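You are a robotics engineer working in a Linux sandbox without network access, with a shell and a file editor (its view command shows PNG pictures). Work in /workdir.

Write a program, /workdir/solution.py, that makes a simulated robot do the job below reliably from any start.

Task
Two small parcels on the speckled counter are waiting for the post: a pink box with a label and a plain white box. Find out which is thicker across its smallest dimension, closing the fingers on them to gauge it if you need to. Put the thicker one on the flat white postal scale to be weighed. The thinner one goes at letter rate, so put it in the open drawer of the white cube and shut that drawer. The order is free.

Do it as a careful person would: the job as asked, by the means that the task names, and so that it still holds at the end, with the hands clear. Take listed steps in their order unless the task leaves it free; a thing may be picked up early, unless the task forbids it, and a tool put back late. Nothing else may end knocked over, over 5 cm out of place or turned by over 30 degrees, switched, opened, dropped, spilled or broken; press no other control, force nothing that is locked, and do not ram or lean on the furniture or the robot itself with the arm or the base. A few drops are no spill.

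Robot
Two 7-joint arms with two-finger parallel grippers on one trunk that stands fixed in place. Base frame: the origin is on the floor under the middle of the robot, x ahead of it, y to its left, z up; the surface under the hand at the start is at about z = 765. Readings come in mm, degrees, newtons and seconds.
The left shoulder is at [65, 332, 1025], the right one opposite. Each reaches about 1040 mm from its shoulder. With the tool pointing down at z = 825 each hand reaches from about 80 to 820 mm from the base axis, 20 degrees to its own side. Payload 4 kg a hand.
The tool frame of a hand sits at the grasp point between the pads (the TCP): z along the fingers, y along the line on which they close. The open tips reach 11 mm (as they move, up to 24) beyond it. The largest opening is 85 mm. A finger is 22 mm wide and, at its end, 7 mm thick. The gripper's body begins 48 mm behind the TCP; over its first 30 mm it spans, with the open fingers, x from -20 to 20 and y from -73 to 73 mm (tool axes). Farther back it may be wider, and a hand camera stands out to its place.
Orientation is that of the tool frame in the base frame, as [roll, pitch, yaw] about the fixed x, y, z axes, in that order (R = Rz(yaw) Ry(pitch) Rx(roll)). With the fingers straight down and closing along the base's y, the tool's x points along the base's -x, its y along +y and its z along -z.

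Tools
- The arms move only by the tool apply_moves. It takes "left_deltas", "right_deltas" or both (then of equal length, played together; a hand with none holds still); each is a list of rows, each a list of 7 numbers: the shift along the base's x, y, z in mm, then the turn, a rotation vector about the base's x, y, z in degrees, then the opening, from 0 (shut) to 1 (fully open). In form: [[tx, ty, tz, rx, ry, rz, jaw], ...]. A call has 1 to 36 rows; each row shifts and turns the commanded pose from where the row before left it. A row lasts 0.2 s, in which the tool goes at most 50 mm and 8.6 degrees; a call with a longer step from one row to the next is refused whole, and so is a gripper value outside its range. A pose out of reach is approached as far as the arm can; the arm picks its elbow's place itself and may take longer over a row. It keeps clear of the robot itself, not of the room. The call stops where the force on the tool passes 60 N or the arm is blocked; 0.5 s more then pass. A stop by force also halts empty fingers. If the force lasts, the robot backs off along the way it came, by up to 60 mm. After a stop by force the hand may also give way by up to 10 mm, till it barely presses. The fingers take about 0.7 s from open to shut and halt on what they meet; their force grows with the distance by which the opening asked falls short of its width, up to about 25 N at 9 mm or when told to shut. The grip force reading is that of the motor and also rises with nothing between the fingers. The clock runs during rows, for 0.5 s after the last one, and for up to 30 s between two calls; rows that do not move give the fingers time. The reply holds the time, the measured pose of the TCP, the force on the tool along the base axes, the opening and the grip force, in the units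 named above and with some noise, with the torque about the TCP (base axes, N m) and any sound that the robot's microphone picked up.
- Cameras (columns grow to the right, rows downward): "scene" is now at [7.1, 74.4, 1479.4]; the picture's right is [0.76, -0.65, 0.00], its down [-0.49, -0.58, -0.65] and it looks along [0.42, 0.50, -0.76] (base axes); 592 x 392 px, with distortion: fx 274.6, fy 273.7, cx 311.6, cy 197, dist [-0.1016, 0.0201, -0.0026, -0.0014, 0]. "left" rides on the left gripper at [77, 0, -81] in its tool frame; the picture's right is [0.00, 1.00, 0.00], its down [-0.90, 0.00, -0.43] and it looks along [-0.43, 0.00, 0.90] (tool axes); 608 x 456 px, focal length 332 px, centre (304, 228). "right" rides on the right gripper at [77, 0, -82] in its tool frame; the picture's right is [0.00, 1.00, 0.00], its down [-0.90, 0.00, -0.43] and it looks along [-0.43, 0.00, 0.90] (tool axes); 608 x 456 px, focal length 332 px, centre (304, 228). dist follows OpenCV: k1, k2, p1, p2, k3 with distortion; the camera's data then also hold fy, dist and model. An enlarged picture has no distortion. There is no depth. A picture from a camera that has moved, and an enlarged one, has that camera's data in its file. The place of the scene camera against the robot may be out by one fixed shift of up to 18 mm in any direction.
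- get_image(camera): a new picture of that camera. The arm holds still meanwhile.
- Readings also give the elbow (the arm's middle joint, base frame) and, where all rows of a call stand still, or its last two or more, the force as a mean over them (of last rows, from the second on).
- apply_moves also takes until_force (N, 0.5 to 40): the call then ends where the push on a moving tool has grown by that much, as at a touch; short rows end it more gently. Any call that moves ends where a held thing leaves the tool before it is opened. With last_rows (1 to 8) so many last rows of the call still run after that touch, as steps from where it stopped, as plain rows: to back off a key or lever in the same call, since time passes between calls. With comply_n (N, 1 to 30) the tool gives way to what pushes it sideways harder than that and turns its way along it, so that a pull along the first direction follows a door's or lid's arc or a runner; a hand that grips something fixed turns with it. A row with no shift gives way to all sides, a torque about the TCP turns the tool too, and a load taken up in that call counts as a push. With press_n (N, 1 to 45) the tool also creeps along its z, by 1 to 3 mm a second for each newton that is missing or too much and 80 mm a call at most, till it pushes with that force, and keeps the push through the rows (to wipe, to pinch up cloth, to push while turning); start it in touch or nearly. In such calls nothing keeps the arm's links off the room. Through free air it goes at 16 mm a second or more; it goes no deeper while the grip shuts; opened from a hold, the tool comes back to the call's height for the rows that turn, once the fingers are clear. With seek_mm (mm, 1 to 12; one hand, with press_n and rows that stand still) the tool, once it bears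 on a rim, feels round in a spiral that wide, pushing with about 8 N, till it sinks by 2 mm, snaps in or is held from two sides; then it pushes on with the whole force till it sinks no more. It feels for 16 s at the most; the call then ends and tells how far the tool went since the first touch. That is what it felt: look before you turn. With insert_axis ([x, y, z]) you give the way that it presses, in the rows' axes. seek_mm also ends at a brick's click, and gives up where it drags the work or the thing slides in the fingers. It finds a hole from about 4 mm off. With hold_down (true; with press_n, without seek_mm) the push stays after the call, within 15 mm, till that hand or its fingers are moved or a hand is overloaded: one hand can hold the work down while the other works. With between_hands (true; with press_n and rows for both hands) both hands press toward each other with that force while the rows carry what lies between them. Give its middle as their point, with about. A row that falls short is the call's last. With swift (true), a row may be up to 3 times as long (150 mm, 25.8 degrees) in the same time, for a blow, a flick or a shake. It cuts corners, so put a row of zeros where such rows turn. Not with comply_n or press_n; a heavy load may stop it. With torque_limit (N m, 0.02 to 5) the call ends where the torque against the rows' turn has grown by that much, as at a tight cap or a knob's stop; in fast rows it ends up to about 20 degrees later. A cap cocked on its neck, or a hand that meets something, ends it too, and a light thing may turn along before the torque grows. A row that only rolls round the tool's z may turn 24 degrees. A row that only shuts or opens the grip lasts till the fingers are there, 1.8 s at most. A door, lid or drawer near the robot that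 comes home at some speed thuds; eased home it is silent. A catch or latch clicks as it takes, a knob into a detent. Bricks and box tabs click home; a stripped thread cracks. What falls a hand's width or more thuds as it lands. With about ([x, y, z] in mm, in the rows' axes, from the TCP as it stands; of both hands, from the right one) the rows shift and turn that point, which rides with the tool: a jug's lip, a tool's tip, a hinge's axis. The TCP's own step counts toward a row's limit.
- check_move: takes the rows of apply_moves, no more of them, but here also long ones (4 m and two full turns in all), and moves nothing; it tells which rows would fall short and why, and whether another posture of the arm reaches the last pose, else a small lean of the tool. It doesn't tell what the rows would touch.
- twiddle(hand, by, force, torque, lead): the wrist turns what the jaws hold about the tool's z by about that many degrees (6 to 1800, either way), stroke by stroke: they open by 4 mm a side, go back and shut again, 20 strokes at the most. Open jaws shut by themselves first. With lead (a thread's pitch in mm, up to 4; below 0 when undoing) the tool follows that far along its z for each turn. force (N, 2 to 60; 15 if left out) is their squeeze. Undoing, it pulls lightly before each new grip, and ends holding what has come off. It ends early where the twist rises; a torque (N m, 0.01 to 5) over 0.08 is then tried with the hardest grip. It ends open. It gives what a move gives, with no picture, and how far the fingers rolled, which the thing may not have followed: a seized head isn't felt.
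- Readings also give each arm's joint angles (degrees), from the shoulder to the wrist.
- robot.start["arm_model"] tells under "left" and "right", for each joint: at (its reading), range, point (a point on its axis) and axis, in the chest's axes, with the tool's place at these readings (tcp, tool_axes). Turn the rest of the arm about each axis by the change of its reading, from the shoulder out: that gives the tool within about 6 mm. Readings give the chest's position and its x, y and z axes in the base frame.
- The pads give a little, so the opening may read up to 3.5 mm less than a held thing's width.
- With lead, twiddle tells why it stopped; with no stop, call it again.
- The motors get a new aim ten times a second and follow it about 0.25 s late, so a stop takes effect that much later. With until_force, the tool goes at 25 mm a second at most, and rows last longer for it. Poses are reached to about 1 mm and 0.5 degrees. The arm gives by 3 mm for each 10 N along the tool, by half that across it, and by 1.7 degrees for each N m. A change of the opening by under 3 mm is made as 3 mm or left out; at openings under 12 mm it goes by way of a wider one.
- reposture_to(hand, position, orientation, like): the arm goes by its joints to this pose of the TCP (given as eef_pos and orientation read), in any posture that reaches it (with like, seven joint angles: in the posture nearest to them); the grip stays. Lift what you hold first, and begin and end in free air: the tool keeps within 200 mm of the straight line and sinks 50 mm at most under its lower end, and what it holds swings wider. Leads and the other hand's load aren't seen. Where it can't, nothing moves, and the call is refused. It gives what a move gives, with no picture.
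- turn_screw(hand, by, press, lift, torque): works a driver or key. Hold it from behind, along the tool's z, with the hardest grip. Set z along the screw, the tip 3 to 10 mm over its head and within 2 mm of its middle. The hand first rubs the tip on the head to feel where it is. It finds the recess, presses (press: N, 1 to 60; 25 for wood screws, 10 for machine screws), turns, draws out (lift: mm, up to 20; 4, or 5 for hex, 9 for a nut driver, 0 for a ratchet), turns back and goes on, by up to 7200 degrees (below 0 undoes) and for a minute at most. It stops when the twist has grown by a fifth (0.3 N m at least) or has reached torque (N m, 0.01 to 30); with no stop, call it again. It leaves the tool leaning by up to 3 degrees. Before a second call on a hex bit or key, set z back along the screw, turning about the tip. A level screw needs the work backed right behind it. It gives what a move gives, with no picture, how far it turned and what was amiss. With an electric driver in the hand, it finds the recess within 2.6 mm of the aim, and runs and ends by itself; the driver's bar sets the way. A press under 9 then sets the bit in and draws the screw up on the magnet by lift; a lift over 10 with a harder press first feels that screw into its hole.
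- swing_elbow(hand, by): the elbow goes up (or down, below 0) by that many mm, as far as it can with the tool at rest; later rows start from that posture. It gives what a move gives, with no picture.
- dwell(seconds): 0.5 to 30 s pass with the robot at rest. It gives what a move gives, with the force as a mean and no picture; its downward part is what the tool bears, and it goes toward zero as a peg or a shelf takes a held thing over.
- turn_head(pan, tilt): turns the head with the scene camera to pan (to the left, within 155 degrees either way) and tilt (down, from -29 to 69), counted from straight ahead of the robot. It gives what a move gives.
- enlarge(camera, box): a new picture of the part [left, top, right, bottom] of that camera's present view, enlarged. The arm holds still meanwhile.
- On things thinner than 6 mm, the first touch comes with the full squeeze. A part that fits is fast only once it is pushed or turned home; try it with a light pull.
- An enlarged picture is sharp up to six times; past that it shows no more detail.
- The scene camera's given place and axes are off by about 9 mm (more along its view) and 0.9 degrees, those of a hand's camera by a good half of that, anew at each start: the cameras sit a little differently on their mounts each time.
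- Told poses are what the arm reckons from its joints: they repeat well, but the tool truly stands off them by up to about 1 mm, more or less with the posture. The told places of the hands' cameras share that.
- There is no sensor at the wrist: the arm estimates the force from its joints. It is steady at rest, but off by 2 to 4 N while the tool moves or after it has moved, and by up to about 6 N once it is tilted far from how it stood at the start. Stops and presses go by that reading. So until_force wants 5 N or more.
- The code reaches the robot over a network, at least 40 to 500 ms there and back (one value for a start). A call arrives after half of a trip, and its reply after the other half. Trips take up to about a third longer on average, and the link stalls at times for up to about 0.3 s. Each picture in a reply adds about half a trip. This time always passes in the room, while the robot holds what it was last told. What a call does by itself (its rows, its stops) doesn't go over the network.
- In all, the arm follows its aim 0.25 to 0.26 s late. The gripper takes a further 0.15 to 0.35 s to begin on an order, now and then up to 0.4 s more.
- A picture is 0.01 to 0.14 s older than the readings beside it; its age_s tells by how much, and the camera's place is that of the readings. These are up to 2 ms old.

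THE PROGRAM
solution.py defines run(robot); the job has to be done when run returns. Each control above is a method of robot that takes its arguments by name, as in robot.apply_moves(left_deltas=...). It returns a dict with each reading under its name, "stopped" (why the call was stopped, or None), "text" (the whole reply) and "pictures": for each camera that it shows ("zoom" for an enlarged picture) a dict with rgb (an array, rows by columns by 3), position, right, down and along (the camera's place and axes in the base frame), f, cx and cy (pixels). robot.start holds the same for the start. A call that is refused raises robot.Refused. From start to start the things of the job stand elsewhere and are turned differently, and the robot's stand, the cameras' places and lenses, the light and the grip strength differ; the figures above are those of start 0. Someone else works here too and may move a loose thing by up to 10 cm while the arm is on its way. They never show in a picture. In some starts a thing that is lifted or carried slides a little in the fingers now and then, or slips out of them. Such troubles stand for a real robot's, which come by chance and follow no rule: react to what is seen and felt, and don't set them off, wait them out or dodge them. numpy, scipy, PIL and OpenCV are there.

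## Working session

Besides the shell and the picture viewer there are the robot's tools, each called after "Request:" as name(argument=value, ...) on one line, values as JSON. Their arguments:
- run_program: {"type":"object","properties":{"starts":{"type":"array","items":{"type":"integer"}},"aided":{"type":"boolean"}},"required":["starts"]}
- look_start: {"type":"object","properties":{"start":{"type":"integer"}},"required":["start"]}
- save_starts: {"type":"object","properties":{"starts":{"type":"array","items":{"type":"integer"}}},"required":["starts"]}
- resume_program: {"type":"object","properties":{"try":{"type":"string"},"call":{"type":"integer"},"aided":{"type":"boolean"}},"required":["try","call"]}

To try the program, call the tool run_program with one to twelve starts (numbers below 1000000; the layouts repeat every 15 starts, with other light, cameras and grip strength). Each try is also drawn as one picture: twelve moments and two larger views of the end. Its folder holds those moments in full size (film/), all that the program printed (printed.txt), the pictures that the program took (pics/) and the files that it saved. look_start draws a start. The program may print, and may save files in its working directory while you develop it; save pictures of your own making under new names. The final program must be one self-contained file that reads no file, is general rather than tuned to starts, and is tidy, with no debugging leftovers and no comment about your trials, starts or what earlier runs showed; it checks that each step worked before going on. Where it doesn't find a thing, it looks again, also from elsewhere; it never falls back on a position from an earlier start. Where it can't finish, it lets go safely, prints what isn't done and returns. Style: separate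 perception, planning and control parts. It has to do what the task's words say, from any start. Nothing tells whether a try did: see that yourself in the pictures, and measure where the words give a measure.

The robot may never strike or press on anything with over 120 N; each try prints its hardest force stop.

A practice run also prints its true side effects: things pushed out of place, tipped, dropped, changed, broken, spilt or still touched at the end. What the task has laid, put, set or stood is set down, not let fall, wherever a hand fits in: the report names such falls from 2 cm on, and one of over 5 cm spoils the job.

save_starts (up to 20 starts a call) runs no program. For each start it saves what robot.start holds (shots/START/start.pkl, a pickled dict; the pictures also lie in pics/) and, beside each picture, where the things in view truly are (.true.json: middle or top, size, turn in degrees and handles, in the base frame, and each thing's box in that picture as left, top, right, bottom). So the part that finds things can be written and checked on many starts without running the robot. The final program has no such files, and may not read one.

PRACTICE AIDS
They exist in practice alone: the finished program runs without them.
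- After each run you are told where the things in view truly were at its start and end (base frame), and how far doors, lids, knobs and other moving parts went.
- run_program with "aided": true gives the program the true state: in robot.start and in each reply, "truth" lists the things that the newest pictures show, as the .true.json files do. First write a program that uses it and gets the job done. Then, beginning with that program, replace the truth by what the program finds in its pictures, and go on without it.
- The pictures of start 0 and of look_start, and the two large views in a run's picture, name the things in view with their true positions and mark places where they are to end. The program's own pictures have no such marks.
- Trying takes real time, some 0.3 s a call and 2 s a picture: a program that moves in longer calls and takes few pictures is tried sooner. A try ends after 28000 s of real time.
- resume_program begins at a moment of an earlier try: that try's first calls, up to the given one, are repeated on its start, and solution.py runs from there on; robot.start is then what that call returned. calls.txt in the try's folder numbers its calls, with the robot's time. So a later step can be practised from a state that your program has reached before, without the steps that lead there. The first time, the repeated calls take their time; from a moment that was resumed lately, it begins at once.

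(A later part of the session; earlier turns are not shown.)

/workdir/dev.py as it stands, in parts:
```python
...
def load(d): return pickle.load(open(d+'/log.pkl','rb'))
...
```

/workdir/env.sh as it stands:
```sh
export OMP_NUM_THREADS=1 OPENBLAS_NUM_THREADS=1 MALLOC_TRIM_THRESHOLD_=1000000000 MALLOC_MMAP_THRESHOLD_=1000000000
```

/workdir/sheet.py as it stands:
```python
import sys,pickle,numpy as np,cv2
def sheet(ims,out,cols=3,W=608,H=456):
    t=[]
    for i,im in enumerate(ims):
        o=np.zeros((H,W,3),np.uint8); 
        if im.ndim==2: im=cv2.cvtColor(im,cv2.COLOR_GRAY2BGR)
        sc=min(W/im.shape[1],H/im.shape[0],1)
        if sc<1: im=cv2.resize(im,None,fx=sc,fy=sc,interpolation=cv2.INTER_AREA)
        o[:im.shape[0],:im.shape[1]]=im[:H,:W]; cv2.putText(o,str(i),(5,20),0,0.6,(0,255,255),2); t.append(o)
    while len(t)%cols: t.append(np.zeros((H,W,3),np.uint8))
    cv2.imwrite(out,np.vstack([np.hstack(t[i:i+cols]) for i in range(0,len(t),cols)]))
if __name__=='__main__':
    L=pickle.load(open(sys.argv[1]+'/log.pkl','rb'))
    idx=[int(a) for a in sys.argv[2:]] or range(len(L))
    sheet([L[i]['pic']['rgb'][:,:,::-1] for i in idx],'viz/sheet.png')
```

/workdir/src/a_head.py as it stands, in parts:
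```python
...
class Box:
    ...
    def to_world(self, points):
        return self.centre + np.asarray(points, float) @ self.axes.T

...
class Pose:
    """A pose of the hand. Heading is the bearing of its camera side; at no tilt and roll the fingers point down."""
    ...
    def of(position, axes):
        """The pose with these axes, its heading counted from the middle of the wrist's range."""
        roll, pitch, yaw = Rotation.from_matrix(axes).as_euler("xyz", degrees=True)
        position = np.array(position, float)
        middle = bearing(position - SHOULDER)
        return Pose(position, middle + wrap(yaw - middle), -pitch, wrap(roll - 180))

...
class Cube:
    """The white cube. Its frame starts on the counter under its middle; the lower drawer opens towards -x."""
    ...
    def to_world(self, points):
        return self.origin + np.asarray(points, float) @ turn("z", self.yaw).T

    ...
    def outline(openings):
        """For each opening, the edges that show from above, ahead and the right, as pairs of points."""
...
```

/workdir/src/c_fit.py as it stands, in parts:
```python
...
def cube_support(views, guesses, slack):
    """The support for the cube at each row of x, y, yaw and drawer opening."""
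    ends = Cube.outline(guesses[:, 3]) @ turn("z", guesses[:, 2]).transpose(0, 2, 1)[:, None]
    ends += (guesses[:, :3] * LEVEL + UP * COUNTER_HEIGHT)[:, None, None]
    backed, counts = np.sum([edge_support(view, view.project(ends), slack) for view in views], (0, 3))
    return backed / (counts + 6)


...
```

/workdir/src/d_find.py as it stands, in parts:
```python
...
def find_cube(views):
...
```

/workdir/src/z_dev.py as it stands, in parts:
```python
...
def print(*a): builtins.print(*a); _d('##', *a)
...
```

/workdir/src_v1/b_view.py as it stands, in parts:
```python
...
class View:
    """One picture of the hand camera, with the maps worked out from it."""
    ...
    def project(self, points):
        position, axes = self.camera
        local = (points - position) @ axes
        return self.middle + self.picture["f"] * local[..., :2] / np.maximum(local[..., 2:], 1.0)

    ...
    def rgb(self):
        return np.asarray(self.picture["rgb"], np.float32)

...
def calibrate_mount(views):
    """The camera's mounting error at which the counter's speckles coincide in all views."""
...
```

Request:
run_program(starts=[100,101,102,103,104,105,106,107,108,109,110,111])

```text
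start 100: the program ran to its end; ended at 213 s after 84 calls; force stops 0; side effects: none; picture: runs/021_start100/film.png
truly, at the start (base frame, mm): tag pack middle [412.0, 332.0, 815.0], turned -167.0 degrees; postal scale pan top [610.0, 545.0, 783.0], turned 0.0 degrees; clip box middle [310.0, 400.0, 777.0], turned 70.0 degrees; white cube lower drawer compartment top [381.0, 822.0, 786.0], turned -90.0 degrees; white cube lower drawer middle [363.0, 822.0, 835.0], slid to 200.0 (shut 0.0, open 225.0); white backdrop board middle [390.0, -38.0, 767.0], turned 3.0 degrees; beaded wooden stand middle [580.0, 810.0, 1179.0], turned 0.0 degrees; white cube upper drawer middle [563.0, 822.0, 995.0], slid to 0.0 (shut 0.0, open 225.0); label stack middle [565.0, 835.0, 1268.0], turned -55.0 degrees; label printer middle [565.0, 835.0, 1276.0], turned -55.0 degrees; label printer lid middle [564.0, 834.0, 1331.0], turned to -0.0 degrees (shut 0.0, open 80.0); postal scale middle [610.0, 527.0, 774.0], turned 0.0 degrees; white cube middle [595.0, 822.0, 938.0], turned -90.0 degrees
truly, at the end (base frame, mm): tag pack middle [610.0, 543.0, 833.0], turned -90.0 degrees; white cube lower drawer middle [563.0, 822.0, 835.0], slid to 0.0 (shut 0.0, open 225.0); sewing machine start button middle [457.0, -710.0, 950.0], slid to -0.0 (shut 0.0, open 3.0); postal scale middle [610.0, 527.0, 774.0], turned 0.0 degrees; postal scale tare button middle [665.0, 441.0, 784.0], slid to -0.0 (shut 0.0, open 2.0); label printer print button middle [561.0, 740.0, 1272.0], slid to -0.0 (shut 0.0, open 3.0); sewing machine needle bar middle [506.0, -725.0, 899.0], slid to 0.3 (shut 0.0, open 20.0); sewing machine presser foot middle [521.0, -725.0, 877.0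], slid to 0.1 (shut 0.0, open 12.0)
truly, parts that move: white cube lower drawer slides from 0 (shut) to 225 (open) mm: 200 at the start, -0 to 200 on the way, 0 at the end; white cube upper drawer slides from 0 (shut) to 225 (open) mm: 0 at the start, 0 to 0 on the way, 0 at the end; label printer lid turns from 0 (shut) to 80 (open) degrees: -0 at the start, -0 to -0 on the way, -0 at the end; postal scale tare button slides from 0 (shut) to 2 (open) mm: -0 at the start, -0 to -0 on the way, -0 at the end; white desk upper corner drawer slides from 0 (shut) to 268 (open) mm: 0 at the start, 0 to 0 on the way, 0 at the end; white desk lower corner drawer slides from 0 (shut) to 268 (open) mm: 0 at the start, 0 to 0 on the way, 0 at the end; sewing machine start button slides from 0 (shut) to 3 (open) mm: -0 at the start, -0 to -0 on the way, -0 at the end; label printer print button slides from 0 (shut) to 3 (open) mm: -0 at the start, -0 to -0 on the way, -0 at the end
Thickness: pink 24 mm, white 48 mm.
The pink parcel is in the drawer.
The drawer is shut.
The white parcel is on the scale.

start 101: the program ran to its end; ended at 210 s after 82 calls; force stops 0; side effects: none; picture: runs/021_start101/film.png
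truly, at the start (base frame, mm): tag pack middle [514.0, 99.0, 815.0], turned -101.0 degrees; postal scale pan top [662.0, 398.0, 783.0], turned 0.0 degrees; clip box middle [464.0, 512.0, 777.0], turned -137.0 degrees; white cube lower drawer compartment top [481.0, 822.0, 786.0], turned -90.0 degrees; white cube lower drawer middle [463.0, 822.0, 835.0], slid to 200.0 (shut 0.0, open 225.0); label printer print button middle [661.0, 740.0, 1272.0], slid to -0.0 (shut 0.0, open 3.0); white backdrop board middle [442.0, -185.0, 767.0], turned 3.0 degrees; beaded wooden stand middle [680.0, 810.0, 1179.0], turned 0.0 degrees; white cube upper drawer middle [663.0, 822.0, 995.0], slid to 0.0 (shut 0.0, open 225.0); label printer middle [665.0, 835.0, 1276.0], turned -55.0 degrees; scrunchie middle [230.0, 700.0, 738.0], turned 52.0 degrees
truly, at the end (base frame, mm): tag pack middle [662.0, 399.0, 833.0], turned -90.0 degrees; white cube lower drawer middle [663.0, 822.0, 835.0], slid to 0.0 (shut 0.0, open 225.0); postal scale middle [662.0, 380.0, 774.0], turned 0.0 degrees; sewing machine start button middle [557.0, -710.0, 950.0], slid to -0.0 (shut 0.0, open 3.0); white backdrop board middle [442.0, -185.0, 767.0], turned 3.0 degrees
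truly, parts that move: white cube lower drawer slides from 0 (shut) to 225 (open) mm: 200 at the start, -0 to 200 on the way, 0 at the end; label printer print button slides from 0 (shut) to 3 (open) mm: -0 at the start, -0 to -0 on the way, -0 at the end; white cube upper drawer slides from 0 (shut) to 225 (open) mm: 0 at the start, 0 to 0 on the way, 0 at the end; postal scale tare button slides from 0 (shut) to 2 (open) mm: -0 at the start, -0 to -0 on the way, -0 at the end; white desk upper corner drawer slides from 0 (shut) to 268 (open) mm: 0 at the start, 0 to 0 on the way, 0 at the end; white desk lower corner drawer slides from 0 (shut) to 268 (open) mm: 0 at the start, 0 to 0 on the way, 0 at the end; label printer lid turns from 0 (shut) to 80 (open) degrees: -0 at the start, -0 to -0 on the way, -0 at the end; sewing machine start button slides from 0 (shut) to 3 (open) mm: -0 at the start, -0 to -0 on the way, -0 at the end
Thickness: pink 24 mm, white 48 mm.
The pink parcel is in the drawer.
The drawer is shut.
The white parcel is on the scale.

start 102: the program ran to its end; ended at 293 s after 130 calls; force stops 0; side effects: none; picture: runs/021_start102/film.png
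truly, at the start (base frame, mm): tag pack middle [345.0, 62.0, 815.0], turned -144.0 degrees; postal scale pan top [660.0, 216.0, 783.0], turned 0.0 degrees; clip box middle [399.0, 384.0, 777.0], turned -123.0 degrees; white cube lower drawer compartment top [431.0, 822.0, 786.0], turned -90.0 degrees; white cube lower drawer middle [413.0, 822.0, 835.0], slid to 200.0 (shut 0.0, open 225.0); white cube upper drawer middle [613.0, 822.0, 995.0], slid to 0.0 (shut 0.0, open 225.0)
truly, at the end (base frame, mm): tag pack middle [660.0, 217.0, 833.0], turned -90.0 degrees; white cube lower drawer middle [613.0, 822.0, 835.0], slid to 0.0 (shut 0.0, open 225.0); white backdrop board middle [440.0, -367.0, 767.0], turned 3.0 degrees; sewing machine start button middle [507.0, -710.0, 950.0], slid to -0.0 (shut 0.0, open 3.0)
truly, parts that move: white cube lower drawer slides from 0 (shut) to 225 (open) mm: 200 at the start, -0 to 200 on the way, 0 at the end; white cube upper drawer slides from 0 (shut) to 225 (open) mm: 0 at the start, 0 to 0 on the way, 0 at the end; postal scale tare button slides from 0 (shut) to 2 (open) mm: -0 at the start, -0 to -0 on the way, -0 at the end; white desk upper corner drawer slides from 0 (shut) to 268 (open) mm: 0 at the start, 0 to 0 on the way, 0 at the end; white desk lower corner drawer slides from 0 (shut) to 268 (open) mm: 0 at the start, 0 to 0 on the way, 0 at the end; sewing machine start button slides from 0 (shut) to 3 (open) mm: -0 at the start, -0 to -0 on the way, -0 at the end
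Thickness: pink 24 mm, white 49 mm.
Setback with the pink parcel: it is not where it was.
Setback with the pink parcel: it slipped out of the fingers.
The pink parcel is in the drawer.
The drawer is shut.
The white parcel is on the scale.

start 103: the program ran to its end; ended at 531 s after 237 calls; force stops 0; side effects: none; picture: runs/021_start103/film.png
truly, at the start (base frame, mm): tag pack middle [507.0, 109.0, 815.0], turned -40.0 degrees; postal scale pan top [660.0, 327.0, 783.0], turned 0.0 degrees; clip box middle [443.0, 455.0, 777.0], turned 137.0 degrees; white cube lower drawer compartment top [431.0, 872.0, 786.0], turned -90.0 degrees; white cube lower drawer middle [413.0, 872.0, 835.0], slid to 200.0 (shut 0.0, open 225.0); sewing machine needle bar middle [556.0, -675.0, 899.0], slid to 0.3 (shut 0.0, open 20.0); sewing machine presser foot middle [571.0, -675.0, 877.0], slid to 0.1 (shut 0.0, open 12.0); white cube upper drawer middle [613.0, 872.0, 995.0], slid to 0.0 (shut 0.0, open 225.0); sewing machine bobbin door middle [442.0, -675.0, 806.0], turned to 0.0 degrees (shut 0.0, open 92.0); white backdrop board middle [440.0, -256.0, 767.0], turned 3.0 degrees; beaded wooden stand middle [630.0, 860.0, 1179.0], turned 0.0 degrees; white cube middle [645.0, 872.0, 938.0], turned -90.0 degrees; felt pen middle [838.0, -432.0, 833.0], turned 100.0 degrees; felt pen middle [841.0, -448.0, 833.0], turned 100.0 degrees; felt pen middle [844.0, -464.0, 833.0], turned 100.0 degrees; pen pot middle [830.0, -450.0, 810.0], turned 100.0 degrees
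truly, at the end (base frame, mm): tag pack middle [661.0, 326.0, 833.0], turned -90.0 degrees; white cube lower drawer middle [613.0, 872.0, 835.0], slid to 0.0 (shut 0.0, open 225.0); sewing machine reverse button middle [507.0, -660.0, 985.0], slid to -0.0 (shut 0.0, open 3.0); sewing machine start button middle [507.0, -660.0, 950.0], slid to -0.0 (shut 0.0, open 3.0); white backdrop board middle [440.0, -256.0, 767.0], turned 3.0 degrees; postal scale middle [660.0, 309.0, 774.0], turned 0.0 degrees; sewing machine needle bar middle [556.0, -675.0, 899.0], slid to 0.3 (shut 0.0, open 20.0); sewing machine bobbin door middle [442.0, -675.0, 806.0], turned to 0.0 degrees (shut 0.0, open 92.0); sewing machine presser foot middle [571.0, -675.0, 877.0], slid to 0.1 (shut 0.0, open 12.0); leather bookmark middle [320.0, -670.0, 766.0], turned -90.0 degrees
truly, parts that move: white cube lower drawer slides from 0 (shut) to 225 (open) mm: 200 at the start, -0 to 200 on the way, 0 at the end; sewing machine needle bar slides from 0 (shut) to 20 (open) mm: 0.3 at the start, 0.3 to 0.3 on the way, 0.3 at the end; sewing machine presser foot slides from 0 (shut) to 12 (open) mm: 0.1 at the start, 0.1 to 0.1 on the way, 0.1 at the end; white cube upper drawer slides from 0 (shut) to 225 (open) mm: 0 at the start, 0 to 0 on the way, 0 at the end; sewing machine bobbin door turns from 0 (shut) to 92 (open) degrees: 0 at the start, 0 to 0 on the way, 0 at the end; postal scale tare button slides from 0 (shut) to 2 (open) mm: -0 at the start, -0 to -0 on the way, -0 at the end; white desk upper corner drawer slides from 0 (shut) to 268 (open) mm: 0 at the start, 0 to 0 on the way, 0 at the end; white desk lower corner drawer slides from 0 (shut) to 268 (open) mm: 0 at the start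, 0 to 0 on the way, 0 at the end
Thickness: pink 24 mm, white 48 mm.
Setback with the pink parcel: it slipped out of the fingers.
Setback with the pink parcel: it slipped out of the fingers.
Setback with the pink parcel: it is not where it was.
Setback with the pink parcel: it slipped out of the fingers.
Setback with the pink parcel: it slipped out of the fingers.
Setback with the pink parcel: it slipped out of the fingers.
The pink parcel is in the drawer.
The drawer is shut.
The white parcel is on the scale.

start 104: the program ran to its end; ended at 200 s after 84 calls; force stops 0; side effects: none; picture: runs/021_start104/film.png
truly, at the start (base frame, mm): tag pack middle [441.0, 47.0, 815.0], turned 50.0 degrees; postal scale pan top [660.0, 209.0, 783.0], turned 0.0 degrees; clip box middle [394.0, 314.0, 777.0], turned -61.0 degrees; white cube lower drawer compartment top [431.0, 822.0, 786.0], turned -90.0 degrees; white cube lower drawer middle [413.0, 822.0, 835.0], slid to 200.0 (shut 0.0, open 225.0); beaded wooden stand middle [630.0, 810.0, 1179.0], turned 0.0 degrees; postal scale middle [660.0, 191.0, 774.0], turned 0.0 degrees; postal scale tare button middle [715.0, 105.0, 784.0], slid to -0.0 (shut 0.0, open 2.0); white cube upper drawer middle [613.0, 822.0, 995.0], slid to 0.0 (shut 0.0, open 225.0); label printer middle [615.0, 835.0, 1276.0], turned -55.0 degrees
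truly, at the end (base frame, mm): tag pack middle [660.0, 210.0, 833.0], turned 90.0 degrees; white cube lower drawer middle [613.0, 822.0, 835.0], slid to 0.0 (shut 0.0, open 225.0); white backdrop board middle [440.0, -374.0, 767.0], turned 3.0 degrees; sewing machine start button middle [507.0, -710.0, 950.0], slid to -0.0 (shut 0.0, open 3.0)
truly, parts that move: white cube lower drawer slides from 0 (shut) to 225 (open) mm: 200 at the start, -0 to 200 on the way, 0 at the end; postal scale tare button slides from 0 (shut) to 2 (open) mm: -0 at the start, -0 to -0 on the way, -0 at the end; white cube upper drawer slides from 0 (shut) to 225 (open) mm: 0 at the start, 0 to 0 on the way, 0 at the end; white desk upper corner drawer slides from 0 (shut) to 268 (open) mm: 0 at the start, 0 to 0 on the way, 0 at the end; white desk lower corner drawer slides from 0 (shut) to 268 (open) mm: 0 at the start, 0 to 0 on the way, 0 at the end; sewing machine start button slides from 0 (shut) to 3 (open) mm: -0 at the start, -0 to -0 on the way, -0 at the end
Thickness: pink 23 mm, white 49 mm.
The pink parcel is in the drawer.
The drawer is shut.
The white parcel is on the scale.

start 105: the program ran to its end; ended at 211 s after 85 calls; force stops 0; side effects: none; picture: runs/021_start105/film.png
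truly, at the start (base frame, mm): tag pack middle [632.0, 198.0, 815.0], turned 122.0 degrees; postal scale pan top [710.0, 429.0, 783.0], turned 0.0 degrees; clip box middle [458.0, 324.0, 777.0], turned 116.0 degrees; white cube lower drawer compartment top [481.0, 822.0, 786.0], turned -90.0 degrees; white cube lower drawer middle [463.0, 822.0, 835.0], slid to 200.0 (shut 0.0, open 225.0); sewing machine needle bar middle [606.0, -725.0, 899.0], slid to 0.3 (shut 0.0, open 20.0); sewing machine presser foot middle [621.0, -725.0, 877.0], slid to 0.1 (shut 0.0, open 12.0); sewing machine bobbin door middle [492.0, -725.0, 806.0], turned to 0.0 degrees (shut 0.0, open 92.0); scrunchie middle [230.0, 700.0, 738.0], turned 52.0 degrees; white backdrop board middle [490.0, -154.0, 767.0], turned 3.0 degrees; leather bookmark middle [370.0, -720.0, 766.0], turned -90.0 degrees; felt pen middle [888.0, -482.0, 833.0], turned 100.0 degrees
truly, at the end (base frame, mm): tag pack middle [711.0, 429.0, 833.0], turned 90.0 degrees; white cube lower drawer middle [663.0, 822.0, 835.0], slid to 0.0 (shut 0.0, open 225.0); sewing machine start button middle [557.0, -710.0, 950.0], slid to -0.0 (shut 0.0, open 3.0)
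truly, parts that move: white cube lower drawer slides from 0 (shut) to 225 (open) mm: 200 at the start, -0 to 200 on the way, 0 at the end; sewing machine needle bar slides from 0 (shut) to 20 (open) mm: 0.3 at the start, 0.3 to 0.3 on the way, 0.3 at the end; sewing machine presser foot slides from 0 (shut) to 12 (open) mm: 0.1 at the start, 0.1 to 0.1 on the way, 0.1 at the end; sewing machine bobbin door turns from 0 (shut) to 92 (open) degrees: 0 at the start, 0 to 0 on the way, 0 at the end; postal scale tare button slides from 0 (shut) to 2 (open) mm: -0 at the start, -0 to -0 on the way, -0 at the end; white cube upper drawer slides from 0 (shut) to 225 (open) mm: 0 at the start, 0 to 0 on the way, 0 at the end; white desk upper corner drawer slides from 0 (shut) to 268 (open) mm: 0 at the start, 0 to 0 on the way, 0 at the end; white desk lower corner drawer slides from 0 (shut) to 268 (open) mm: 0 at the start, 0 to 0 on the way, 0 at the end
Thickness: pink 24 mm, white 49 mm.
The pink parcel is in the drawer.
The drawer is shut.
The white parcel is on the scale.

start 106: the program ran to its end; ended at 298 s after 129 calls; force stops 0; side effects: none; picture: runs/021_start106/film.png
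truly, at the start (base frame, mm): tag pack middle [595.0, 74.0, 815.0], turned 93.0 degrees; postal scale pan top [660.0, 351.0, 783.0], turned 0.0 degrees; clip box middle [433.0, 465.0, 777.0], turned -63.0 degrees; white cube lower drawer compartment top [431.0, 822.0, 786.0], turned -90.0 degrees; white cube lower drawer middle [413.0, 822.0, 835.0], slid to 200.0 (shut 0.0, open 225.0); white cube upper drawer middle [613.0, 822.0, 995.0], slid to 0.0 (shut 0.0, open 225.0); beaded wooden stand middle [630.0, 810.0, 1179.0], turned 0.0 degrees; white backdrop board middle [440.0, -232.0, 767.0], turned 3.0 degrees; sewing machine needle bar middle [556.0, -725.0, 899.0], slid to 0.3 (shut 0.0, open 20.0); postal scale middle [660.0, 333.0, 774.0], turned 0.0 degrees; white cube middle [645.0, 822.0, 938.0], turned -90.0 degrees; sewing machine presser foot middle [571.0, -725.0, 877.0], slid to 0.1 (shut 0.0, open 12.0); sewing machine bobbin door middle [442.0, -725.0, 806.0], turned to 0.0 degrees (shut 0.0, open 92.0)
truly, at the end (base frame, mm): tag pack middle [661.0, 351.0, 833.0], turned 90.0 degrees; white cube lower drawer middle [613.0, 822.0, 835.0], slid to 0.0 (shut 0.0, open 225.0); sewing machine start button middle [507.0, -710.0, 950.0], slid to -0.0 (shut 0.0, open 3.0); white backdrop board middle [440.0, -232.0, 767.0], turned 3.0 degrees; postal scale middle [660.0, 333.0, 774.0], turned 0.0 degrees
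truly, parts that move: white cube lower drawer slides from 0 (shut) to 225 (open) mm: 200 at the start, -0 to 200 on the way, 0 at the end; white cube upper drawer slides from 0 (shut) to 225 (open) mm: 0 at the start, 0 to 0 on the way, 0 at the end; sewing machine needle bar slides from 0 (shut) to 20 (open) mm: 0.3 at the start, 0.3 to 0.3 on the way, 0.3 at the end; sewing machine presser foot slides from 0 (shut) to 12 (open) mm: 0.1 at the start, 0.1 to 0.1 on the way, 0.1 at the end; sewing machine bobbin door turns from 0 (shut) to 92 (open) degrees: 0 at the start, 0 to 0 on the way, 0 at the end; postal scale tare button slides from 0 (shut) to 2 (open) mm: -0 at the start, -0 to -0 on the way, -0 at the end; white desk upper corner drawer slides from 0 (shut) to 268 (open) mm: 0 at the start, 0 to 0 on the way, 0 at the end; white desk lower corner drawer slides from 0 (shut) to 268 (open) mm: 0 at the start, 0 to 0 on the way, 0 at the end
Thickness: pink 23 mm, white 49 mm.
The pink parcel is in the drawer.
Not done: posting the pink parcel in the drawer and shutting it (the drawer stays open by 7 mm).
Setback with the white parcel: it slipped out of the fingers.
The white parcel is on the scale.

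start 107: the program ran to its end; ended at 482 s after 228 calls; force stops 0; side effects: none; picture: runs/021_start107/film.png
truly, at the start (base frame, mm): tag pack middle [393.0, 274.0, 815.0], turned -56.0 degrees; postal scale pan top [660.0, 362.0, 783.0], turned 0.0 degrees; clip box middle [628.0, 533.0, 777.0], turned -115.0 degrees; white cube lower drawer compartment top [431.0, 822.0, 786.0], turned -90.0 degrees; white cube lower drawer middle [413.0, 822.0, 835.0], slid to 200.0 (shut 0.0, open 225.0); white cube upper drawer middle [613.0, 822.0, 995.0], slid to 0.0 (shut 0.0, open 225.0); beaded wooden stand middle [630.0, 810.0, 1179.0], turned 0.0 degrees; white cube middle [645.0, 822.0, 938.0], turned -90.0 degrees; postal scale middle [660.0, 344.0, 774.0], turned 0.0 degrees; white backdrop board middle [440.0, -221.0, 767.0], turned 3.0 degrees
truly, at the end (base frame, mm): tag pack middle [660.0, 362.0, 833.0], turned -90.0 degrees; white cube lower drawer middle [613.0, 822.0, 835.0], slid to 0.0 (shut 0.0, open 225.0); sewing machine start button middle [507.0, -710.0, 950.0], slid to -0.0 (shut 0.0, open 3.0); white backdrop board middle [440.0, -221.0, 767.0], turned 3.0 degrees; postal scale middle [660.0, 344.0, 774.0], turned 0.0 degrees
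truly, parts that move: white cube lower drawer slides from 0 (shut) to 225 (open) mm: 200 at the start, -0 to 200 on the way, 0 at the end; white cube upper drawer slides from 0 (shut) to 225 (open) mm: 0 at the start, 0 to 0 on the way, 0 at the end; postal scale tare button slides from 0 (shut) to 2 (open) mm: -0 at the start, -0 to -0 on the way, -0 at the end; white desk upper corner drawer slides from 0 (shut) to 268 (open) mm: 0 at the start, 0 to 0 on the way, 0 at the end; white desk lower corner drawer slides from 0 (shut) to 268 (open) mm: 0 at the start, 0 to 0 on the way, 0 at the end; sewing machine start button slides from 0 (shut) to 3 (open) mm: -0 at the start, -0 to -0 on the way, -0 at the end
Thickness: pink 24 mm, white 48 mm.
Setback with the pink parcel: it slipped out of the fingers.
Setback with the pink parcel: it slipped out of the fingers.
Setback with the pink parcel: it slipped out of the fingers.
Setback with the pink parcel: it slipped out of the fingers.
The pink parcel is in the drawer.
The drawer is shut.
Setback with the white parcel: it slipped out of the fingers.
The white parcel is on the scale.

start 108: the program ran to its end; ended at 327 s after 147 calls; force stops 0; side effects: none; picture: runs/021_start108/film.png
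truly, at the start (base frame, mm): tag pack middle [439.0, 209.0, 815.0], turned -95.0 degrees; postal scale pan top [594.0, 448.0, 783.0], turned 0.0 degrees; clip box middle [405.0, 578.0, 777.0], turned -155.0 degrees; white cube lower drawer compartment top [431.0, 872.0, 786.0], turned -90.0 degrees; white cube lower drawer middle [413.0, 872.0, 835.0], slid to 200.0 (shut 0.0, open 225.0); white cube upper drawer middle [613.0, 872.0, 995.0], slid to 0.0 (shut 0.0, open 225.0); beaded wooden stand middle [630.0, 860.0, 1179.0], turned 0.0 degrees; white backdrop board middle [374.0, -135.0, 767.0], turned 3.0 degrees; postal scale middle [594.0, 430.0, 774.0], turned 0.0 degrees; white cube middle [645.0, 872.0, 938.0], turned -90.0 degrees; scrunchie middle [180.0, 750.0, 738.0], turned 52.0 degrees; postal scale tare button middle [649.0, 344.0, 784.0], slid to -0.0 (shut 0.0, open 2.0)
truly, at the end (base frame, mm): tag pack middle [594.0, 448.0, 833.0], turned -90.0 degrees; white cube lower drawer middle [613.0, 872.0, 835.0], slid to 0.0 (shut 0.0, open 225.0); sewing machine reverse button middle [507.0, -660.0, 985.0], slid to -0.0 (shut 0.0, open 3.0); sewing machine start button middle [507.0, -660.0, 950.0], slid to -0.0 (shut 0.0, open 3.0); postal scale middle [594.0, 430.0, 774.0], turned 0.0 degrees; postal scale tare button middle [649.0, 344.0, 784.0], slid to -0.0 (shut 0.0, open 2.0); sewing machine needle bar middle [556.0, -675.0, 899.0], slid to 0.3 (shut 0.0, open 20.0); sewing machine bobbin door middle [442.0, -675.0, 806.0], turned to 0.0 degrees (shut 0.0, open 92.0); sewing machine presser foot middle [571.0, -675.0, 877.0], slid to 0.1 (shut 0.0, open 12.0); white backdrop board middle [374.0, -135.0, 767.0], turned 3.0 degrees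; leather bookmark middle [320.0, -670.0, 766.0], turned -90.0 degrees
truly, parts that move: white cube lower drawer slides from 0 (shut) to 225 (open) mm: 200 at the start, -0 to 200 on the way, 0 at the end; white cube upper drawer slides from 0 (shut) to 225 (open) mm: 0 at the start, 0 to 0 on the way, 0 at the end; postal scale tare button slides from 0 (shut) to 2 (open) mm: -0 at the start, -0 to -0 on the way, -0 at the end; white desk upper corner drawer slides from 0 (shut) to 268 (open) mm: 0 at the start, 0 to 0 on the way, 0 at the end; white desk lower corner drawer slides from 0 (shut) to 268 (open) mm: 0 at the start, 0 to 0 on the way, 0 at the end; sewing machine reverse button slides from 0 (shut) to 3 (open) mm: -0 at the start, -0 to -0 on the way, -0 at the end; sewing machine start button slides from 0 (shut) to 3 (open) mm: -0 at the start, -0 to -0 on the way, -0 at the end; sewing machine needle bar slides from 0 (shut) to 20 (open) mm: 0.3 at the start, 0.3 to 0.3 on the way, 0.3 at the end
Thickness: pink 24 mm, white 48 mm.
Setback with the pink parcel: it slipped out of the fingers.
Setback with the pink parcel: it slipped out of the fingers.
The pink parcel is in the drawer.
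The drawer is shut.
The white parcel is on the scale.

start 109: the program ran to its end; ended at 233 s after 98 calls; force stops 0; side effects: none; picture: runs/021_start109/film.png
truly, at the start (base frame, mm): tag pack middle [423.0, 147.0, 815.0], turned -113.0 degrees; postal scale pan top [610.0, 348.0, 783.0], turned 0.0 degrees; clip box middle [384.0, 372.0, 777.0], turned -128.0 degrees; white cube lower drawer compartment top [431.0, 772.0, 786.0], turned -90.0 degrees; white cube lower drawer middle [413.0, 772.0, 835.0], slid to 200.0 (shut 0.0, open 225.0); beaded wooden stand middle [630.0, 760.0, 1179.0], turned 0.0 degrees; white backdrop board middle [390.0, -235.0, 767.0], turned 3.0 degrees; label printer middle [615.0, 785.0, 1276.0], turned -55.0 degrees; white cube upper drawer middle [613.0, 772.0, 995.0], slid to 0.0 (shut 0.0, open 225.0)
truly, at the end (base frame, mm): tag pack middle [611.0, 349.0, 833.0], turned -90.0 degrees; white cube lower drawer middle [613.0, 772.0, 835.0], slid to 0.0 (shut 0.0, open 225.0); postal scale middle [610.0, 330.0, 774.0], turned 0.0 degrees; white backdrop board middle [390.0, -235.0, 767.0], turned 3.0 degrees; postal scale tare button middle [665.0, 244.0, 784.0], slid to -0.0 (shut 0.0, open 2.0)
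truly, parts that move: white cube lower drawer slides from 0 (shut) to 225 (open) mm: 200 at the start, -0 to 200 on the way, 0 at the end; white cube upper drawer slides from 0 (shut) to 225 (open) mm: 0 at the start, 0 to 0 on the way, 0 at the end; postal scale tare button slides from 0 (shut) to 2 (open) mm: -0 at the start, -0 to -0 on the way, -0 at the end; label printer lid turns from 0 (shut) to 80 (open) degrees: -0 at the start, -0 to -0 on the way, -0 at the end; white desk upper corner drawer slides from 0 (shut) to 268 (open) mm: 0 at the start, 0 to 0 on the way, 0 at the end; white desk lower corner drawer slides from 0 (shut) to 268 (open) mm: 0 at the start, 0 to 0 on the way, 0 at the end
Thickness: pink 23 mm, white 49 mm.
Setback with the pink parcel: it is not where it was.
The pink parcel is in the drawer.
The drawer is shut.
The white parcel is on the scale.

start 110: the program ran to its end; ended at 212 s after 84 calls; force stops 0; side effects: none; picture: runs/021_start110/film.png
truly, at the start (base frame, mm): tag pack middle [321.0, 238.0, 815.0], turned 117.0 degrees; postal scale pan top [610.0, 419.0, 783.0], turned 0.0 degrees; clip box middle [436.0, 386.0, 777.0], turned -107.0 degrees; white cube lower drawer compartment top [381.0, 772.0, 786.0], turned -90.0 degrees; white cube lower drawer middle [363.0, 772.0, 835.0], slid to 200.0 (shut 0.0, open 225.0); beaded wooden stand middle [580.0, 760.0, 1179.0], turned 0.0 degrees; label stack middle [565.0, 785.0, 1268.0], turned -55.0 degrees; label printer middle [565.0, 785.0, 1276.0], turned -55.0 degrees; white cube upper drawer middle [563.0, 772.0, 995.0], slid to 0.0 (shut 0.0, open 225.0); label printer lid middle [564.0, 784.0, 1331.0], turned to -0.0 degrees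 (shut 0.0, open 80.0); white backdrop board middle [390.0, -164.0, 767.0], turned 3.0 degrees; white cube middle [595.0, 772.0, 938.0], turned -90.0 degrees; postal scale middle [610.0, 401.0, 774.0], turned 0.0 degrees
truly, at the end (base frame, mm): tag pack middle [611.0, 419.0, 833.0], turned 90.0 degrees; white cube lower drawer middle [563.0, 772.0, 835.0], slid to 0.0 (shut 0.0, open 225.0); postal scale middle [610.0, 401.0, 774.0], turned 0.0 degrees; label printer print button middle [561.0, 690.0, 1272.0], slid to -0.0 (shut 0.0, open 3.0); postal scale tare button middle [665.0, 315.0, 784.0], slid to -0.0 (shut 0.0, open 2.0); white backdrop board middle [390.0, -164.0, 767.0], turned 3.0 degrees; beaded wooden stand middle [580.0, 760.0, 1179.0], turned 0.0 degrees; white cube upper drawer middle [563.0, 772.0, 995.0], slid to 0.0 (shut 0.0, open 225.0)
truly, parts that move: white cube lower drawer slides from 0 (shut) to 225 (open) mm: 200 at the start, -0 to 200 on the way, 0 at the end; white cube upper drawer slides from 0 (shut) to 225 (open) mm: 0 at the start, 0 to 0 on the way, 0 at the end; label printer lid turns from 0 (shut) to 80 (open) degrees: -0 at the start, -0 to -0 on the way, -0 at the end; postal scale tare button slides from 0 (shut) to 2 (open) mm: -0 at the start, -0 to -0 on the way, -0 at the end; white desk upper corner drawer slides from 0 (shut) to 268 (open) mm: 0 at the start, 0 to 0 on the way, 0 at the end; white desk lower corner drawer slides from 0 (shut) to 268 (open) mm: 0 at the start, 0 to 0 on the way, 0 at the end; label printer print button slides from 0 (shut) to 3 (open) mm: -0 at the start, -0 to -0 on the way, -0 at the end
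Thickness: pink 24 mm, white 49 mm.
The pink parcel is in the drawer.
The drawer is shut.
The white parcel is on the scale.

start 111: the program ran to its end; ended at 206 s after 82 calls; force stops 0; side effects: none; picture: runs/021_start111/film.png
truly, at the start (base frame, mm): tag pack middle [498.0, 194.0, 815.0], turned -103.0 degrees; postal scale pan top [660.0, 301.0, 783.0], turned 0.0 degrees; clip box middle [435.0, 329.0, 777.0], turned -77.0 degrees; white cube lower drawer compartment top [431.0, 772.0, 786.0], turned -90.0 degrees; white cube lower drawer middle [413.0, 772.0, 835.0], slid to 200.0 (shut 0.0, open 225.0); beaded wooden stand middle [630.0, 760.0, 1179.0], turned 0.0 degrees; white cube upper drawer middle [613.0, 772.0, 995.0], slid to 0.0 (shut 0.0, open 225.0); label printer middle [615.0, 785.0, 1276.0], turned -55.0 degrees; label printer lid middle [614.0, 784.0, 1331.0], turned to -0.0 degrees (shut 0.0, open 80.0); white backdrop board middle [440.0, -282.0, 767.0], turned 3.0 degrees; postal scale tare button middle [715.0, 197.0, 784.0], slid to -0.0 (shut 0.0, open 2.0); postal scale middle [660.0, 283.0, 774.0], turned 0.0 degrees
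truly, at the end (base frame, mm): tag pack middle [661.0, 300.0, 833.0], turned -90.0 degrees; white cube lower drawer middle [613.0, 772.0, 835.0], slid to 0.0 (shut 0.0, open 225.0); white backdrop board middle [440.0, -282.0, 767.0], turned 3.0 degrees; label printer print button middle [611.0, 690.0, 1272.0], slid to -0.0 (shut 0.0, open 3.0); postal scale middle [660.0, 283.0, 774.0], turned 0.0 degrees
truly, parts that move: white cube lower drawer slides from 0 (shut) to 225 (open) mm: 200 at the start, -0 to 200 on the way, 0 at the end; white cube upper drawer slides from 0 (shut) to 225 (open) mm: 0 at the start, 0 to 0 on the way, 0 at the end; label printer lid turns from 0 (shut) to 80 (open) degrees: -0 at the start, -0 to -0 on the way, -0 at the end; postal scale tare button slides from 0 (shut) to 2 (open) mm: -0 at the start, -0 to -0 on the way, -0 at the end; white desk upper corner drawer slides from 0 (shut) to 268 (open) mm: 0 at the start, 0 to 0 on the way, 0 at the end; white desk lower corner drawer slides from 0 (shut) to 268 (open) mm: 0 at the start, 0 to 0 on the way, 0 at the end; label printer print button slides from 0 (shut) to 3 (open) mm: -0 at the start, -0 to -0 on the way, -0 at the end
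Thickness: pink 24 mm, white 48 mm.
The pink parcel is in the drawer.
The drawer is shut.
The white parcel is on the scale.
```

```bash
cd /workdir && ls runs/021_start106 runs/021_start106/pics | head -80 | tr '\n' ' '; echo; sed -n 44,85p runs/021_start106/calls.txt | cut -c1-220; grep -h "drawer_opening" runs/019_*/out.txt runs/020_*/out.txt | awk '{print $3}' | tr '\n' ' '
```

```text
runs/021_start106: calls.txt film film.png pics printed.txt solution.py  runs/021_start106/pics: 000_left.json 000_left.png 000_right.json 000_right.png 000_scene.json 000_scene.png 005_left.json 005_left.png 007_left.json 007_left.png 010_left.json 010_left.png 012_left.json 012_left.png 015_left.json 015_left.png 017_left.json 017_left.png 019_left.json 019_left.png 022_left.json 022_left.png 026_left.json 026_left.png 047_left.json 047_left.png 050_left.json 050_left.png 056_left.json 056_left.png 061_left.json 061_left.png 074_left.json 074_left.png 086_left.json 086_left.png 097_left.json 097_left.png 102_left.json 102_left.png 122_left.json 122_left.png 125_left.json 125_left.png 127_left.json 127_left.png 131_left.json 131_left.png 145_left.json 145_left.png 147_left.json 147_left.png 151_left.json 151_left.png 155_left.json 155_left.png 
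44 108.9 s get_image
45 111.9 s apply_moves
46 113.1 s apply_moves
47 116.7 s apply_moves
48 116.7 s get_image
49 118.7 s apply_moves
50 124.1 s apply_moves
51 126.2 s apply_moves
52 134.0 s apply_moves
53 136.0 s apply_moves
54 140.1 s apply_moves
55 141.8 s apply_moves
56 147.2 s apply_moves
57 148.8 s apply_moves
58 148.9 s get_image
59 150.8 s apply_moves
60 154.9 s apply_moves
61 157.1 s apply_moves
62 158.3 s apply_moves
63 161.9 s apply_moves
64 163.7 s apply_moves
65 169.1 s apply_moves
66 170.9 s apply_moves
67 170.9 s get_image
68 173.0 s apply_moves
69 177.0 s apply_moves
70 179.2 s apply_moves
71 180.5 s apply_moves
72 183.9 s apply_moves
73 185.7 s apply_moves
74 191.1 s apply_moves
75 192.9 s apply_moves
76 192.9 s get_image
77 193.9 s apply_moves
78 198.9 s apply_moves
79 201.7 s apply_moves
80 201.8 s get_image
81 204.6 s apply_moves
82 206.7 s apply_moves
83 208.3 s apply_moves
84 210.1 s apply_moves
85 211.8 s apply_moves
201.0 2.0 200.0 2.0 201.0 2.0 200.0 0.0 200.0 2.0 200.0 2.0 201.0 2.0 199.0 3.0 200.0 2.0 201.0 1.0 200.0 2.0 200.0 3.0 200.0 2.0 200.0 2.0 201.0 2.0 
```

```bash
cd /workdir && source env.sh && cat runs/021_start106/pics/074_left.json; echo; cat > ev_pics.py <<'E'
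from dev import *
import json
def pview(d,n,mount=np.zeros(6),opening=85):
    j=json.load(open(f'{d}/pics/{n}_left.json')); rgb=cv2.imread(f'{d}/pics/{n}_left.png')[:,:,::-1]
    pic={k:(np.array(v) if isinstance(v,list) else v) for k,v in j.items()}; pic['rgb']=rgb
    cam=np.column_stack([pic[k] for k in('right','down','along')])
    T=np.column_stack([[0,1,0],[-.90,0,-.43],[-.43,0,.90]]); T=T/np.linalg.norm(T,axis=0)
    R=cam@T.T; u,_,vt=np.linalg.svd(R); R=u@vt
    return View(pic,Pose.of(pic['position']-R@[77,0,-81],R),opening,mount)
def names(d): return sorted(os.path.basename(f)[:3] for f in glob.glob(d+'/pics/*_left.png'))[1:]
E
python3 - <<'E'
from ev_pics import *
d='runs/021_start106'; N=names(d); print(N)
vs=[pview(d,n) for n in N[:7]]; m=calibrate_mount(vs); print(m)
vs=[replace(v,mount=m) for v in vs]; cube=find_cube(vs); print(cube)
ims=[]
for n in ('022','074'):
    v=pview(d,n,m,0 if n!='022' else 85)
    g=np.array([(*cube.origin[:2],cube.yaw,o) for o in range(-10,240)]); s=cube_support([v],g,0)
    o=g[s.argmax(),3]; print(n,o,s.max(),np.round(s[:25],2).tolist())
    im=np.ascontiguousarray(v.rgb[:,:,::-1].astype(np.uint8)); raw=im.copy()
    for a,b in v.project(cube.to_world(Cube.outline(np.array([o]))[0].reshape(-1,3))).reshape(-1,2,2):
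        cv2.line(im,tuple((a*8).astype(int).tolist()),tuple((b*8).astype(int).tolist()),(0,255,0),1,cv2.LINE_AA,3)
    ims.append(np.hstack([raw,im]))
cv2.imwrite('viz/drawer106.png',np.vstack(ims))
E
```

```text
{"position": [359.0, 525.9, 1104.9], "right": [-1.0, -0.0014, -0.0017], "down": [-0.002, 0.864, 0.5035], "along": [0.0008, 0.5035, -0.864], "f": 331.9, "cx": 304.0, "cy": 228.0, "age_s": 0.023}
['005', '007', '010', '012', '015', '017', '019', '022', '026', '047', '050', '056', '061', '074', '086', '097', '102', '122', '125', '127', '131', '145', '147', '151', '155']
[ 2.1  1.9 -4.  -0.1  0.3 -0.1]
Cube(origin=array([647.9, 826.7, 765. ]), yaw=np.float64(0.0984751350795749), opening=np.float64(203.26388954148663))
022 204.0 0.3102708 [0.1599999964237213, 0.17000000178813934, 0.15000000596046448, 0.12999999523162842, 0.14000000059604645, 0.14000000059604645, 0.12999999523162842, 0.11999999731779099, 0.10999999940395355, 0.10000000149011612, 0.09000000357627869, 0.07999999821186066, 0.10000000149011612, 0.11999999731779099, 0.10999999940395355, 0.07999999821186066, 0.07999999821186066, 0.07999999821186066, 0.07000000029802322, 0.07000000029802322, 0.07000000029802322, 0.05000000074505806, 0.05000000074505806, 0.07000000029802322, 0.05999999865889549]
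074 -2.0 0.21169493 [0.1599999964237213, 0.1599999964237213, 0.11999999731779099, 0.10000000149011612, 0.10999999940395355, 0.10000000149011612, 0.10999999940395355, 0.18000000715255737, 0.20999999344348907, 0.17000000178813934, 0.10999999940395355, 0.07000000029802322, 0.07999999821186066, 0.10000000149011612, 0.09000000357627869, 0.10000000149011612, 0.12999999523162842, 0.15000000596046448, 0.12999999523162842, 0.09000000357627869, 0.07999999821186066, 0.05999999865889549, 0.05000000074505806, 0.07000000029802322, 0.05999999865889549]
```

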